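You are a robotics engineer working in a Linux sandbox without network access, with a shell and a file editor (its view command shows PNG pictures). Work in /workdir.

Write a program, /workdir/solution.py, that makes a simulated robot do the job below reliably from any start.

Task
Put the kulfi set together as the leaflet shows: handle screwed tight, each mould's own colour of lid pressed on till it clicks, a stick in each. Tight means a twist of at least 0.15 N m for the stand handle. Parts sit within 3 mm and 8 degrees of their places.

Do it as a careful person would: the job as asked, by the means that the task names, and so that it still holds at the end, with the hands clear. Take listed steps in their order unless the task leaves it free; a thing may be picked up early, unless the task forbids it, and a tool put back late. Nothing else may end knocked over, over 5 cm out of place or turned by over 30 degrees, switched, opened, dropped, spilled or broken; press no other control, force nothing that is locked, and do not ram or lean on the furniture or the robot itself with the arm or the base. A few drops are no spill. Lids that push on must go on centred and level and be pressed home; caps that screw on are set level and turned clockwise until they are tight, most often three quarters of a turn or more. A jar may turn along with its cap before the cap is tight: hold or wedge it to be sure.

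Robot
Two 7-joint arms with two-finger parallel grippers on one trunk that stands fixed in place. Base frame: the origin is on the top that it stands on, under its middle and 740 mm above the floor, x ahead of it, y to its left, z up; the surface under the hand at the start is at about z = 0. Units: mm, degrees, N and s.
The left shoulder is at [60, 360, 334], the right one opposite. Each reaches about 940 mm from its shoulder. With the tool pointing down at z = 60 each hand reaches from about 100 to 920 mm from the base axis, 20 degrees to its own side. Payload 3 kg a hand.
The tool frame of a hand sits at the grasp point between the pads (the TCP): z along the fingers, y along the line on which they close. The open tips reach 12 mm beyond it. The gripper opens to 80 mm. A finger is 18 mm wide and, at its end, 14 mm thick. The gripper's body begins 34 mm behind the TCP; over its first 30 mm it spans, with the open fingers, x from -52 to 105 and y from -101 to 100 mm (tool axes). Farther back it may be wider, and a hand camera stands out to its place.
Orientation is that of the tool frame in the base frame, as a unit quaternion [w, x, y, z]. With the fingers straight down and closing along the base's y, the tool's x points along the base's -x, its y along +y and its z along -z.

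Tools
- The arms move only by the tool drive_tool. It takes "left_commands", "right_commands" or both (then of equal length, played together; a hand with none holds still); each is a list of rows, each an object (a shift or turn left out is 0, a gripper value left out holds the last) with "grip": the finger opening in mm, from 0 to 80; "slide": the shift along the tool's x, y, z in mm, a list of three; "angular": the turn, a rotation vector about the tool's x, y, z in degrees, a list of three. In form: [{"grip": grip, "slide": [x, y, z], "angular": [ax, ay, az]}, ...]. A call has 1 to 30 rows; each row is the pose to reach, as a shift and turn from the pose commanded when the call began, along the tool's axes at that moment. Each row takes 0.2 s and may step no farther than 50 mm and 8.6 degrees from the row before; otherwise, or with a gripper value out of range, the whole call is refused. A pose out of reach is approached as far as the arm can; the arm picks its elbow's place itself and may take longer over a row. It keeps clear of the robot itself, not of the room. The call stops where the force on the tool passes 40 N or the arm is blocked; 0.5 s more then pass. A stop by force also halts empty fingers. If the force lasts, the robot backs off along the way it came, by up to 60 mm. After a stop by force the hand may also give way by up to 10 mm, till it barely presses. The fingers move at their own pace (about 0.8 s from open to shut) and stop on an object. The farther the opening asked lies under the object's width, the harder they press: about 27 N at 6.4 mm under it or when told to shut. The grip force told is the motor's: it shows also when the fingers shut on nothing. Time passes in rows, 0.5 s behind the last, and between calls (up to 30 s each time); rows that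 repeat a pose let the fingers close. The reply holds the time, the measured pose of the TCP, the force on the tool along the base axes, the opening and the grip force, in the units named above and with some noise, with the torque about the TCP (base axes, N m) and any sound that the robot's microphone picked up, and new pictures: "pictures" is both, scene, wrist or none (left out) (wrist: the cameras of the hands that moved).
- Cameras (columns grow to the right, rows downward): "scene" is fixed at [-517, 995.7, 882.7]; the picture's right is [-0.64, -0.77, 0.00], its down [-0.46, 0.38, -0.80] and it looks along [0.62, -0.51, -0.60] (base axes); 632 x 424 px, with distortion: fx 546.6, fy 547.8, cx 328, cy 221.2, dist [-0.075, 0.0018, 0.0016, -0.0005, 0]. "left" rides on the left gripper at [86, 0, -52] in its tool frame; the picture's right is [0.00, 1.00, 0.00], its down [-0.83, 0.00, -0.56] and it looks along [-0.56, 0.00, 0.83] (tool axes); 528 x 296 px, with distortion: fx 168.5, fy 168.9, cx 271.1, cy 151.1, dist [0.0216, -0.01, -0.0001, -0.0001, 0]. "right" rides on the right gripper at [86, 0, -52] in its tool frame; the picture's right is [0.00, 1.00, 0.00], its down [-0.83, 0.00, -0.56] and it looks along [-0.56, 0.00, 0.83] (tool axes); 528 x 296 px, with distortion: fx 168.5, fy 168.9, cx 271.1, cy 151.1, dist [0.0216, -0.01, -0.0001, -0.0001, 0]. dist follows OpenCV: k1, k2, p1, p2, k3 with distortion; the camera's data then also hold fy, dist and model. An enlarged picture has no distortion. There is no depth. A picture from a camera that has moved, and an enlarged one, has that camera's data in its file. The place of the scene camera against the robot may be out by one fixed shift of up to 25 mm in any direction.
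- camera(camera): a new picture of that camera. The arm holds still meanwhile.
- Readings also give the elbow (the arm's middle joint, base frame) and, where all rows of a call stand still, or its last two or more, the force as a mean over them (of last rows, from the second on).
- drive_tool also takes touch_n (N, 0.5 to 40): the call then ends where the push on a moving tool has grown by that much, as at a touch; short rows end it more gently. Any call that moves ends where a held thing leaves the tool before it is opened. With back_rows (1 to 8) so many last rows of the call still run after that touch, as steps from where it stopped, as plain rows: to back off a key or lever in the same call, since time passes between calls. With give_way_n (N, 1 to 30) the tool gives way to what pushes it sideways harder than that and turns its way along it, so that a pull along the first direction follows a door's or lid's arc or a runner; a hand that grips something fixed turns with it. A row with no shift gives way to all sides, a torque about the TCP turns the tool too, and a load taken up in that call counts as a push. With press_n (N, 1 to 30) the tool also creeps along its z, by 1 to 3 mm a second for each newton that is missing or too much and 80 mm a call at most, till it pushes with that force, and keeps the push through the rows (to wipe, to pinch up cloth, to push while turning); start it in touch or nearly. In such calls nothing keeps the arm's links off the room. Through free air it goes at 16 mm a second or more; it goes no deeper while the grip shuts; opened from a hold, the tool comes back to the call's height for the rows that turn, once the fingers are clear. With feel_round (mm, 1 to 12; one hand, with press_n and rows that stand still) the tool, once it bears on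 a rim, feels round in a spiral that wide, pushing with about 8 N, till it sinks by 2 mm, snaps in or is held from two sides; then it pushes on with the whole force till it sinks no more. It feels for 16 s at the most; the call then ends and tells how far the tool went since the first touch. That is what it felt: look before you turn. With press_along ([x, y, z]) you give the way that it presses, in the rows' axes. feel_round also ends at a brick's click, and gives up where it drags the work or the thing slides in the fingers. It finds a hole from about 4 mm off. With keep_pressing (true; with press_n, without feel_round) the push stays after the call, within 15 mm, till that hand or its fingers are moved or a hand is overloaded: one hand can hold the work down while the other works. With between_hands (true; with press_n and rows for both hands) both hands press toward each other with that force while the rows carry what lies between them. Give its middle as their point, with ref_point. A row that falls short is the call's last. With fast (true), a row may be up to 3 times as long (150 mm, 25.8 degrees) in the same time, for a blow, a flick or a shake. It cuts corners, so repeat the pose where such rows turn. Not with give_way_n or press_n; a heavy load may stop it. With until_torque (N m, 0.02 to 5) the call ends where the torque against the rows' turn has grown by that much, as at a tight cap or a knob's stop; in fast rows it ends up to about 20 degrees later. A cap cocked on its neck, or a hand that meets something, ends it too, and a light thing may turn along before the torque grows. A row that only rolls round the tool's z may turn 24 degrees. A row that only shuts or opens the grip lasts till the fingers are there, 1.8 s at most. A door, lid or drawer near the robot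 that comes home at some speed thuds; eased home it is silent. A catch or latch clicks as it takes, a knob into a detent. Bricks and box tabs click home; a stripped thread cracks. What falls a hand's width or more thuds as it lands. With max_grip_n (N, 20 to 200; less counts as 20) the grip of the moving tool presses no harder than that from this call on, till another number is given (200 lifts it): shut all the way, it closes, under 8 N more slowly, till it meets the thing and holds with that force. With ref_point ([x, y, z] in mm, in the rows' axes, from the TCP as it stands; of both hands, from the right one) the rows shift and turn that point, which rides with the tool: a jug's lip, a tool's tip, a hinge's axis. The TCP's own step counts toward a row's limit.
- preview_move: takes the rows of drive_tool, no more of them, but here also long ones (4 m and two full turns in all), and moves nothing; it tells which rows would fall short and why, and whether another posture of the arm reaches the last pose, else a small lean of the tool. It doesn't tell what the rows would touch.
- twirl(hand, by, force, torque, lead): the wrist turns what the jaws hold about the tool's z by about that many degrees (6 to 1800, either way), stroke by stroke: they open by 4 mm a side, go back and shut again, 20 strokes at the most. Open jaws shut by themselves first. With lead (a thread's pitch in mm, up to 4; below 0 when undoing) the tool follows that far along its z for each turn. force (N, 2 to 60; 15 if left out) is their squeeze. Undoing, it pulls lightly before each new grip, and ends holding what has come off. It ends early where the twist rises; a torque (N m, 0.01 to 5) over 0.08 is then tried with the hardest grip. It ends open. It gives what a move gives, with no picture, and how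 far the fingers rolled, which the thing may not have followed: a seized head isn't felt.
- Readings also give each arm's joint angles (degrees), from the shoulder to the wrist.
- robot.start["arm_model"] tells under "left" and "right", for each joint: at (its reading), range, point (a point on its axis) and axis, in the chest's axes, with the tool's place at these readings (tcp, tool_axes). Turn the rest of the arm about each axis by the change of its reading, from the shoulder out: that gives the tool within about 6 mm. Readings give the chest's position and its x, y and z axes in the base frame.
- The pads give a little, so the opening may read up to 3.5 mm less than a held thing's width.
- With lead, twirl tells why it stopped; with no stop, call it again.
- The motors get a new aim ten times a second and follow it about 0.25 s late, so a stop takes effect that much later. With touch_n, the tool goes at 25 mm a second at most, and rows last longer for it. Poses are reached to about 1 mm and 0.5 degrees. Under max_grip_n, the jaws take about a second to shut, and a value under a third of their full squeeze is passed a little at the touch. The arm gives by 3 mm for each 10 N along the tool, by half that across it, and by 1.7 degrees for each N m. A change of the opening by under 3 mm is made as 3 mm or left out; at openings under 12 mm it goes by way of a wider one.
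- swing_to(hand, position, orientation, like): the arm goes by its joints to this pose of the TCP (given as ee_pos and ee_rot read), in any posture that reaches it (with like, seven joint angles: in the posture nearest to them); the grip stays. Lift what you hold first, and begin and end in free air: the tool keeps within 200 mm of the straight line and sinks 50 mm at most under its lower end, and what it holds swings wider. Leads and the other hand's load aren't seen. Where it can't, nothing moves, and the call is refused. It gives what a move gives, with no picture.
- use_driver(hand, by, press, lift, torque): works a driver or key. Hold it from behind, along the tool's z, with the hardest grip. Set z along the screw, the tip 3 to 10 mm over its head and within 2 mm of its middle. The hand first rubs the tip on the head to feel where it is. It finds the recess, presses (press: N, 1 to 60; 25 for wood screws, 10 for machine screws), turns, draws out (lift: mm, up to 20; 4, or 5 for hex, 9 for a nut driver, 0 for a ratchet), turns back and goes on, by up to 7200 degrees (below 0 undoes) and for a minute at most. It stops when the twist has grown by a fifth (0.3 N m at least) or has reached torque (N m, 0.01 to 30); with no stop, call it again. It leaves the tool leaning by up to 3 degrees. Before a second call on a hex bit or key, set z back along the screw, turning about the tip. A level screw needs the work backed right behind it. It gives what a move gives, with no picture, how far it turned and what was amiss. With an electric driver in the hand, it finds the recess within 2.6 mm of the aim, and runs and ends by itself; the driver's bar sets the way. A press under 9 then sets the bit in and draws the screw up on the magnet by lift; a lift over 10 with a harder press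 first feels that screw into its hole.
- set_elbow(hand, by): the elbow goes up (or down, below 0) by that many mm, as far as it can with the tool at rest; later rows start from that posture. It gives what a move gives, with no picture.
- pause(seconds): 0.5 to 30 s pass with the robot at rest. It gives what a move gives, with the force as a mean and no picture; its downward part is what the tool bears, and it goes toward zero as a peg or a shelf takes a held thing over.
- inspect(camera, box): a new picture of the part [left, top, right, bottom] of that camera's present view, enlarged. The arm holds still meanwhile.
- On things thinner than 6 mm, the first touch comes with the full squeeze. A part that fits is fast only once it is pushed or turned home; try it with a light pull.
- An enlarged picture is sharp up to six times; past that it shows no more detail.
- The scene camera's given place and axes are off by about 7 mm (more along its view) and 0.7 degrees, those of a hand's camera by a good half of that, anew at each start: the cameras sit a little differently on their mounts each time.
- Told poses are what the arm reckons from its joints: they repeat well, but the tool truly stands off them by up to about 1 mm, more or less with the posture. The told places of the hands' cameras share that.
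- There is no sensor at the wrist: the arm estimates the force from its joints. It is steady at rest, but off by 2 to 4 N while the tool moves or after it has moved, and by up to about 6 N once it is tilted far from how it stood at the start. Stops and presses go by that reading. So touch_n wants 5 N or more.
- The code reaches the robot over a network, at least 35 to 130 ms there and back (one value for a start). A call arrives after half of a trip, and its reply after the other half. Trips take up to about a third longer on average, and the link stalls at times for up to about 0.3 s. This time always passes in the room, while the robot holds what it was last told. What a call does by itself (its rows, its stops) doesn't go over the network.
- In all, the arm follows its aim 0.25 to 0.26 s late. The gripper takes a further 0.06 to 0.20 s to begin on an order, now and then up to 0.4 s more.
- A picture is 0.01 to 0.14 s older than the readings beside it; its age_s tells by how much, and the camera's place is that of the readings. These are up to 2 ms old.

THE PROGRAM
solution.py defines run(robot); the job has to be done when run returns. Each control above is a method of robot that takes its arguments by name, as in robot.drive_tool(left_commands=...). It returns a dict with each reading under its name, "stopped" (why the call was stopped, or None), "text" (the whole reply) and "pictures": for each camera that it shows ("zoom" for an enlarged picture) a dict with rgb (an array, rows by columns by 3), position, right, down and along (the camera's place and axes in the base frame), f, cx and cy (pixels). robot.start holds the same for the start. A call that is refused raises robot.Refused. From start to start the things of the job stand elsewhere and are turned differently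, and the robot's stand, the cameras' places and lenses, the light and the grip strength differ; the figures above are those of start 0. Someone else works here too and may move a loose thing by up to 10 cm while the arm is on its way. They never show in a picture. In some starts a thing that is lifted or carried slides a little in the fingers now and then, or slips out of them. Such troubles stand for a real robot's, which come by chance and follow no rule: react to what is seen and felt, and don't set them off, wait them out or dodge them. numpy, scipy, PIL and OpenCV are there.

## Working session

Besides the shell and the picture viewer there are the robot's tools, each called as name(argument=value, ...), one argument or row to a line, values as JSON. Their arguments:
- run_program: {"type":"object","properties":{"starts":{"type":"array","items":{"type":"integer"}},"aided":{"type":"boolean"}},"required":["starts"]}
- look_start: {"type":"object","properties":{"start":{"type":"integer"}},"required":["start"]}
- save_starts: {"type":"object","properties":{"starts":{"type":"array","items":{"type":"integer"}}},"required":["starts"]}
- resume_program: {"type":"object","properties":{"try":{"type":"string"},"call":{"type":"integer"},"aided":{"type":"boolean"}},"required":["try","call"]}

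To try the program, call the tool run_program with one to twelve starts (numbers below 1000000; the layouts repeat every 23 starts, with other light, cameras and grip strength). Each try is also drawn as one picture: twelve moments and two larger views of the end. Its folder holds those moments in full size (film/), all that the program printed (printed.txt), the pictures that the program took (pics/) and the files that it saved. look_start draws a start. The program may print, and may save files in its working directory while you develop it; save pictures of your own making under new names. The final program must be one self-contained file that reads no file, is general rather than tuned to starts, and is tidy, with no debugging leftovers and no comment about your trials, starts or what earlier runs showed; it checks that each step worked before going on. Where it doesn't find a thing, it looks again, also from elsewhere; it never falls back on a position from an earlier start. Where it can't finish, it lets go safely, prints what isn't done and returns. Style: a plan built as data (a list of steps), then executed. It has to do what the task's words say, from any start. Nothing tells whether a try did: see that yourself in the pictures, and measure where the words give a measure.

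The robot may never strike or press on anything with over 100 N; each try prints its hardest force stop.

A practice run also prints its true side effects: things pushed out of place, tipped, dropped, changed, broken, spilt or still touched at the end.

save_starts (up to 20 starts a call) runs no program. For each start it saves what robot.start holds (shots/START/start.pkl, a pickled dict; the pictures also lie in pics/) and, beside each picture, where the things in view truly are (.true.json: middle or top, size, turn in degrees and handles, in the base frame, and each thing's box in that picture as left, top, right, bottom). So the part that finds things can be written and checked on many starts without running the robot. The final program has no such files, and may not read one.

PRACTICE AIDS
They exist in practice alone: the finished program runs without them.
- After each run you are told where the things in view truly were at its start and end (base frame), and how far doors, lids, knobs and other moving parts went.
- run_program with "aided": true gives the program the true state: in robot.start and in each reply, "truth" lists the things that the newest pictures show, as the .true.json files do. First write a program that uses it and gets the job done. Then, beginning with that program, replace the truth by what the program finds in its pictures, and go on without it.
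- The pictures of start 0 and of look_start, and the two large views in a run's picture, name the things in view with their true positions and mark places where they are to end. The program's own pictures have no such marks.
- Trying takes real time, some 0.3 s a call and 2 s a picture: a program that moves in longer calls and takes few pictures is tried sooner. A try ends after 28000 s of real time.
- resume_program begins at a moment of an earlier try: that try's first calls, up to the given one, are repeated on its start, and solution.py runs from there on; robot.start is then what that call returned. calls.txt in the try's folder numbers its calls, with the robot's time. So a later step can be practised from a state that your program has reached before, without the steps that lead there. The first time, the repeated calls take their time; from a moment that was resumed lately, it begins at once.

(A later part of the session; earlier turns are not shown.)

View /workdir/v/b.png

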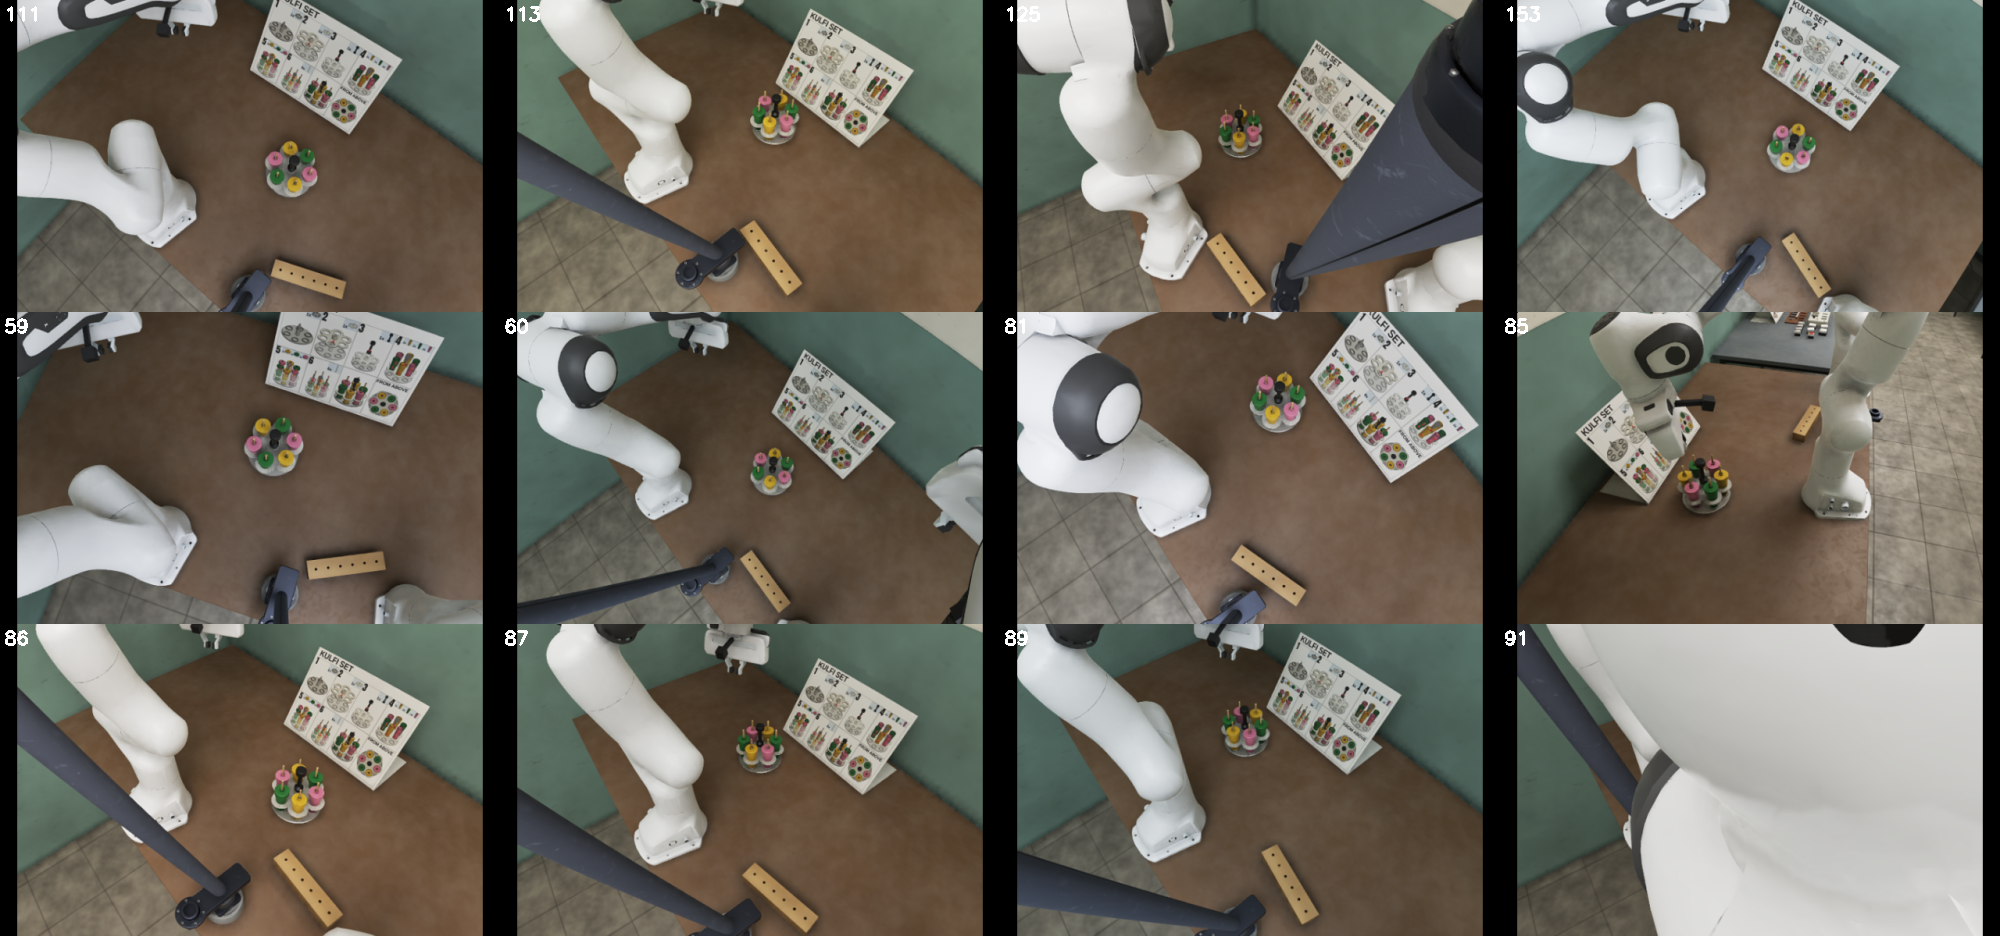

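```bash
cd /workdir; python3 - <<'EOF'
import glob,cv2,numpy as np,os
rows=[]
for s in (91,153,111):
    fs=sorted(glob.glob(f'runs/048_start{s}/pics/*_zoom.png'),key=lambda f:int(os.path.basename(f).split('_')[0]))[-4:]
    t=[cv2.resize(cv2.imread(f),(440,247),interpolation=cv2.INTER_AREA) for f in (fs[0],fs[2],fs[3])]
    film=cv2.imread(f'runs/048_start{s}/film.png')
    t.append(cv2.resize(film[620:980,640:1280],(440,247),interpolation=cv2.INTER_AREA))
    cv2.putText(t[0],str(s),(4,22),0,.7,(255,255,255),2); rows.append(np.hstack(t))
cv2.imwrite('v/a.png',np.vstack(rows))
EOF
```

```text
(no output)
```

View /workdir/v/a.png

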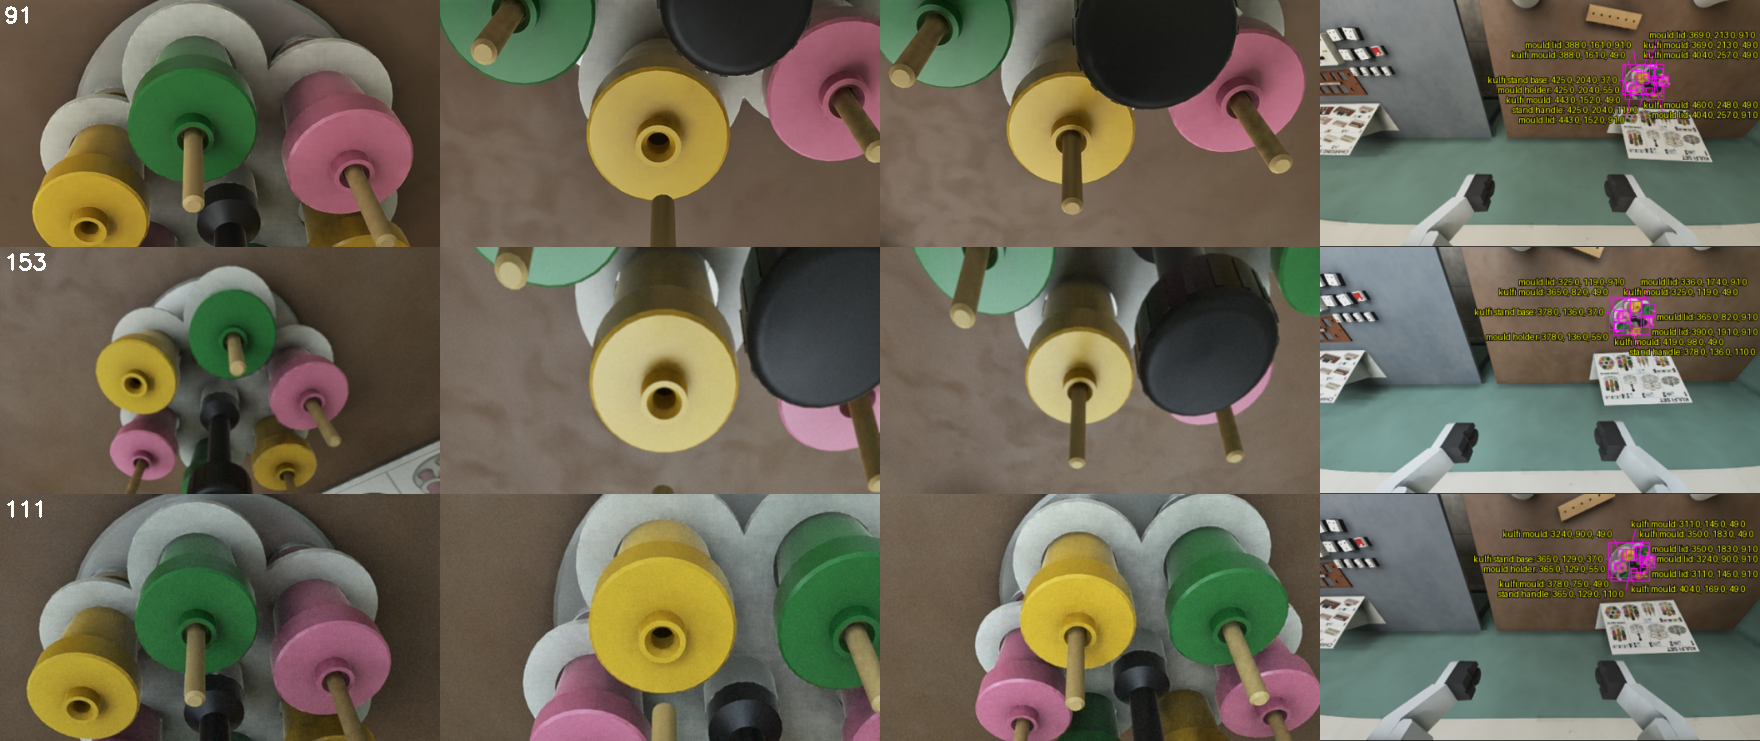

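View /workdir/runs/048_start91/film.png

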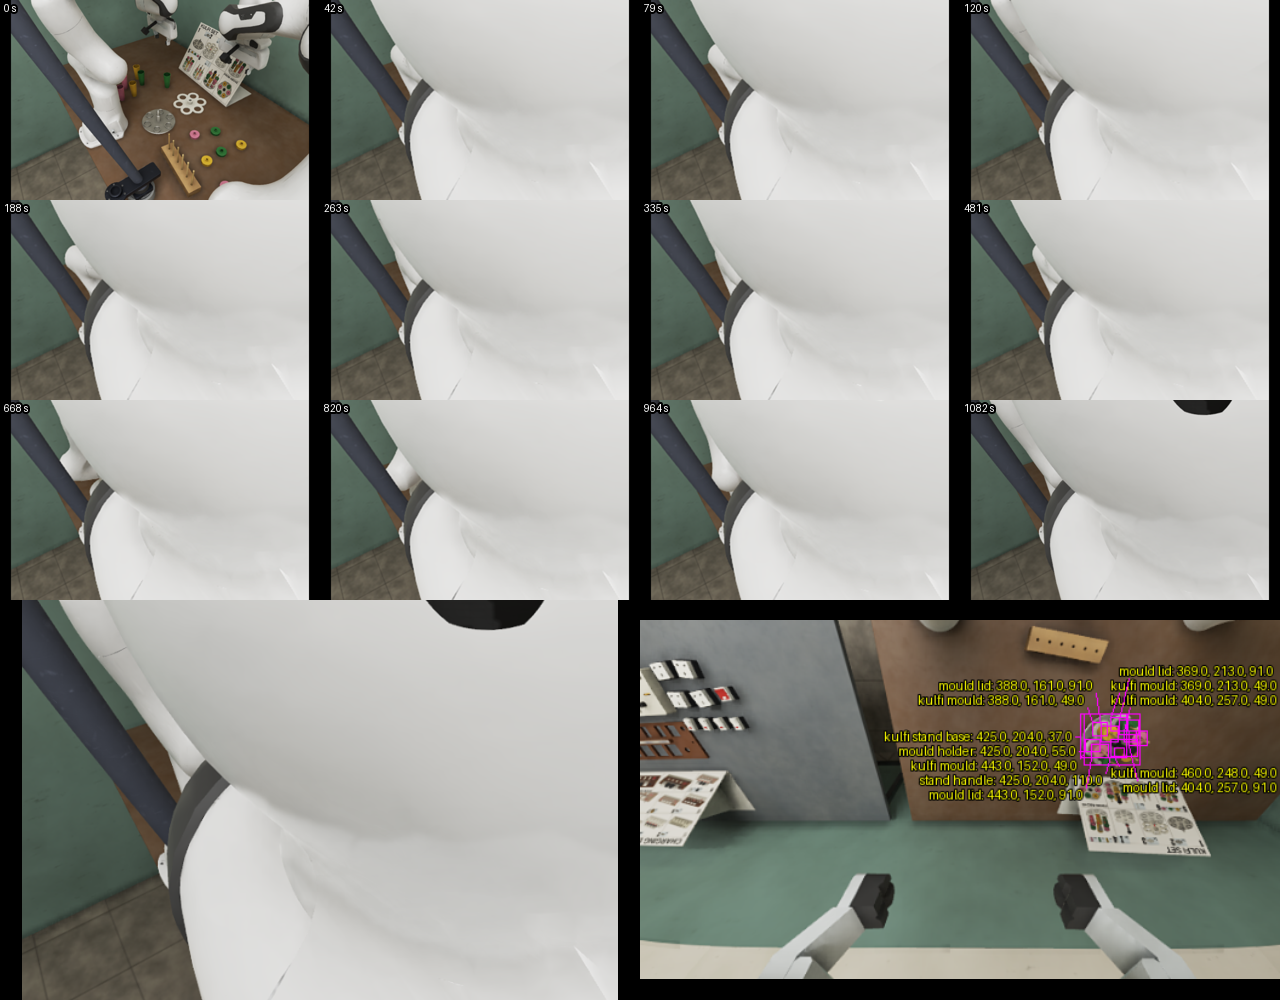

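```bash
cd /workdir; python3 - <<'EOF'
import glob,cv2,numpy as np,os
rows=[]
for s in (91,153,111):
    fs=sorted(glob.glob(f'runs/048_start{s}/pics/*_zoom.png'),key=lambda f:int(os.path.basename(f).split('_')[0]))
    fs=fs[-16::3] if s!=153 else fs[-27:][::1]
    t=[cv2.resize(cv2.imread(f),(300,169),interpolation=cv2.INTER_AREA) for f in fs]
    t+=[t[0]*0]*(-len(t)%6); cv2.putText(t[0],str(s),(4,22),0,.7,(255,255,255),2)
    rows+=[np.hstack(t[k:k+6]) for k in range(0,len(t),6)]
cv2.imwrite('v/a.png',np.vstack(rows))
EOF
awk 'length>120' solution.py | wc -l; grep -n -i "open(\|pickle\|truth\|debug\|trial run\|start [0-9]" solution.py; md5sum solution.py runs/048_start91/solution.py; tail -5 solution.py
```

```text
0
f12217ca712ba917949ea0a905301156  solution.py
f12217ca712ba917949ea0a905301156  runs/048_start91/solution.py
    if to_do:
        job.give_up()
        print('Not done: ' + '; '.join(step.name for step in to_do))
    else:
        print('The kulfi set is put together.')
```

View /workdir/v/a.png

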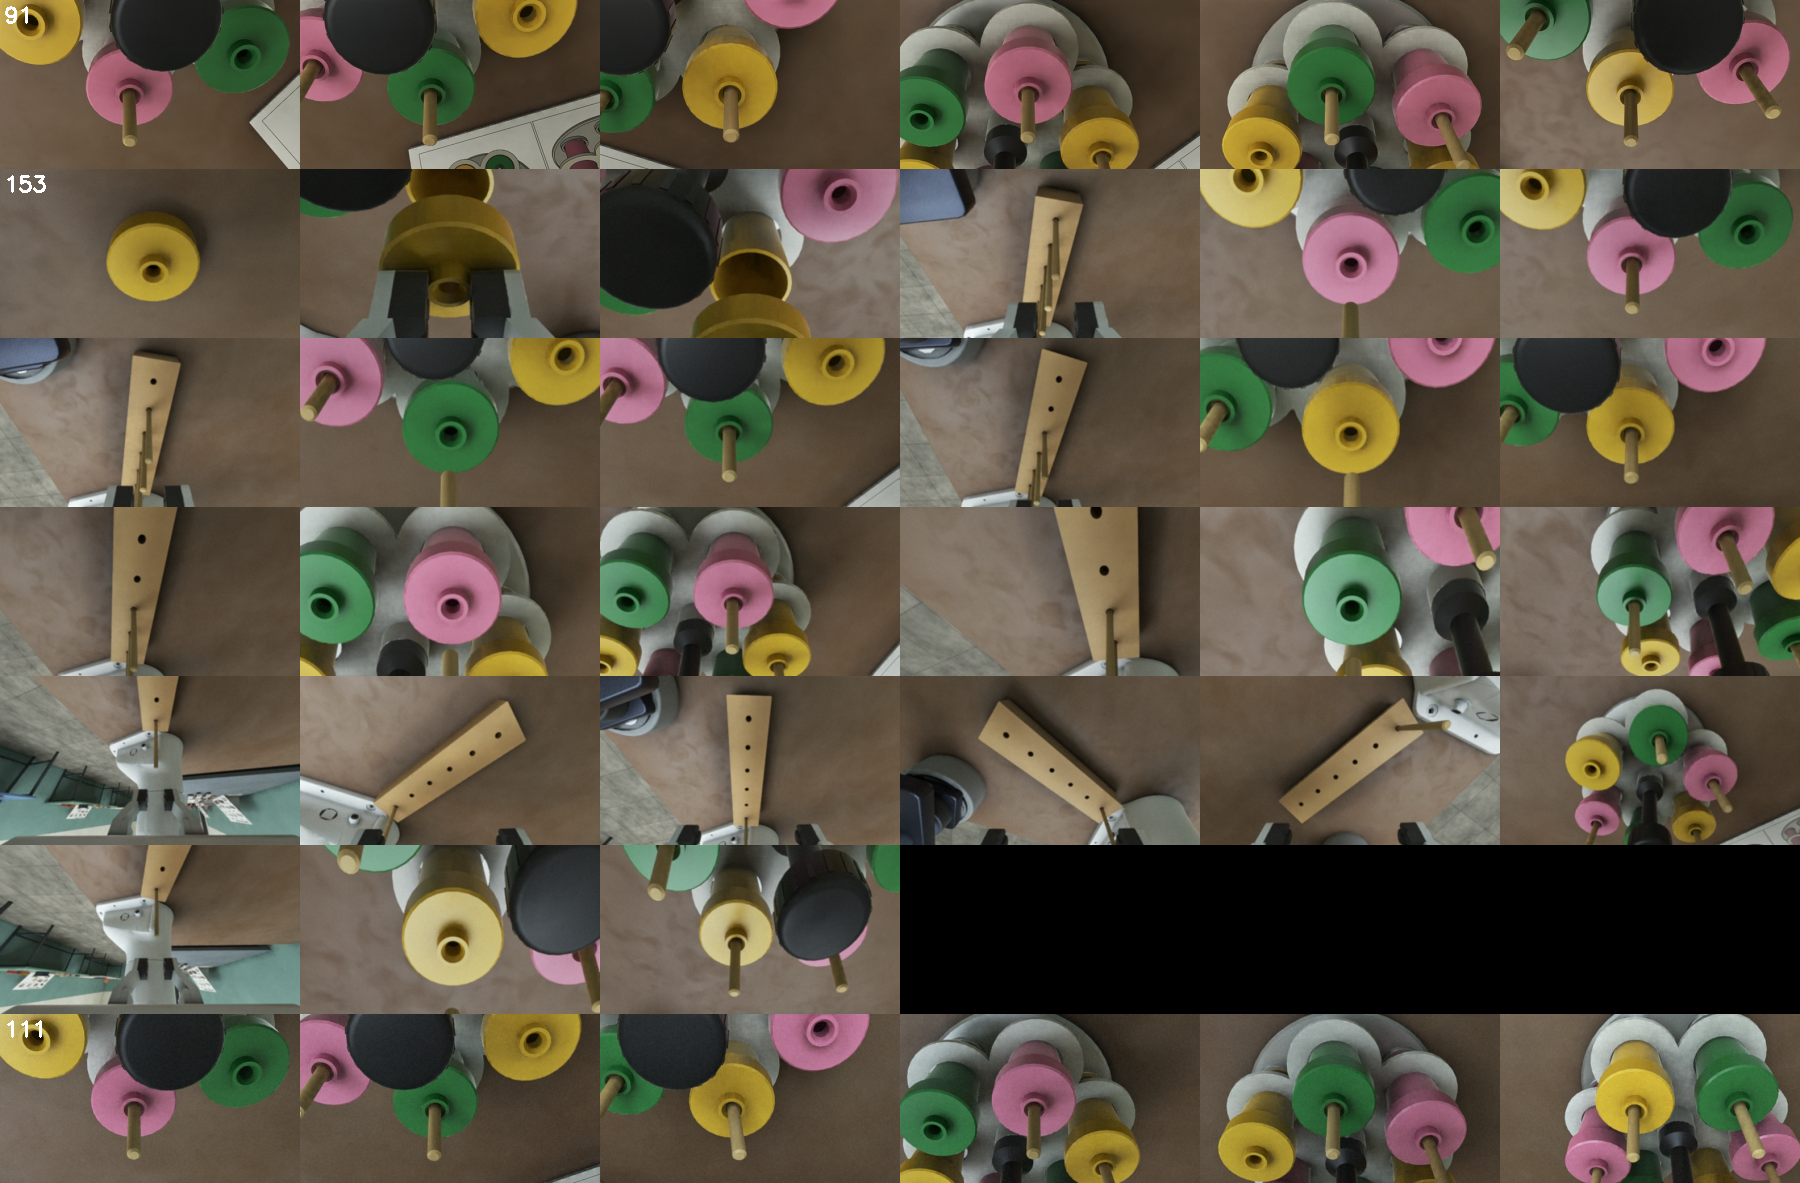

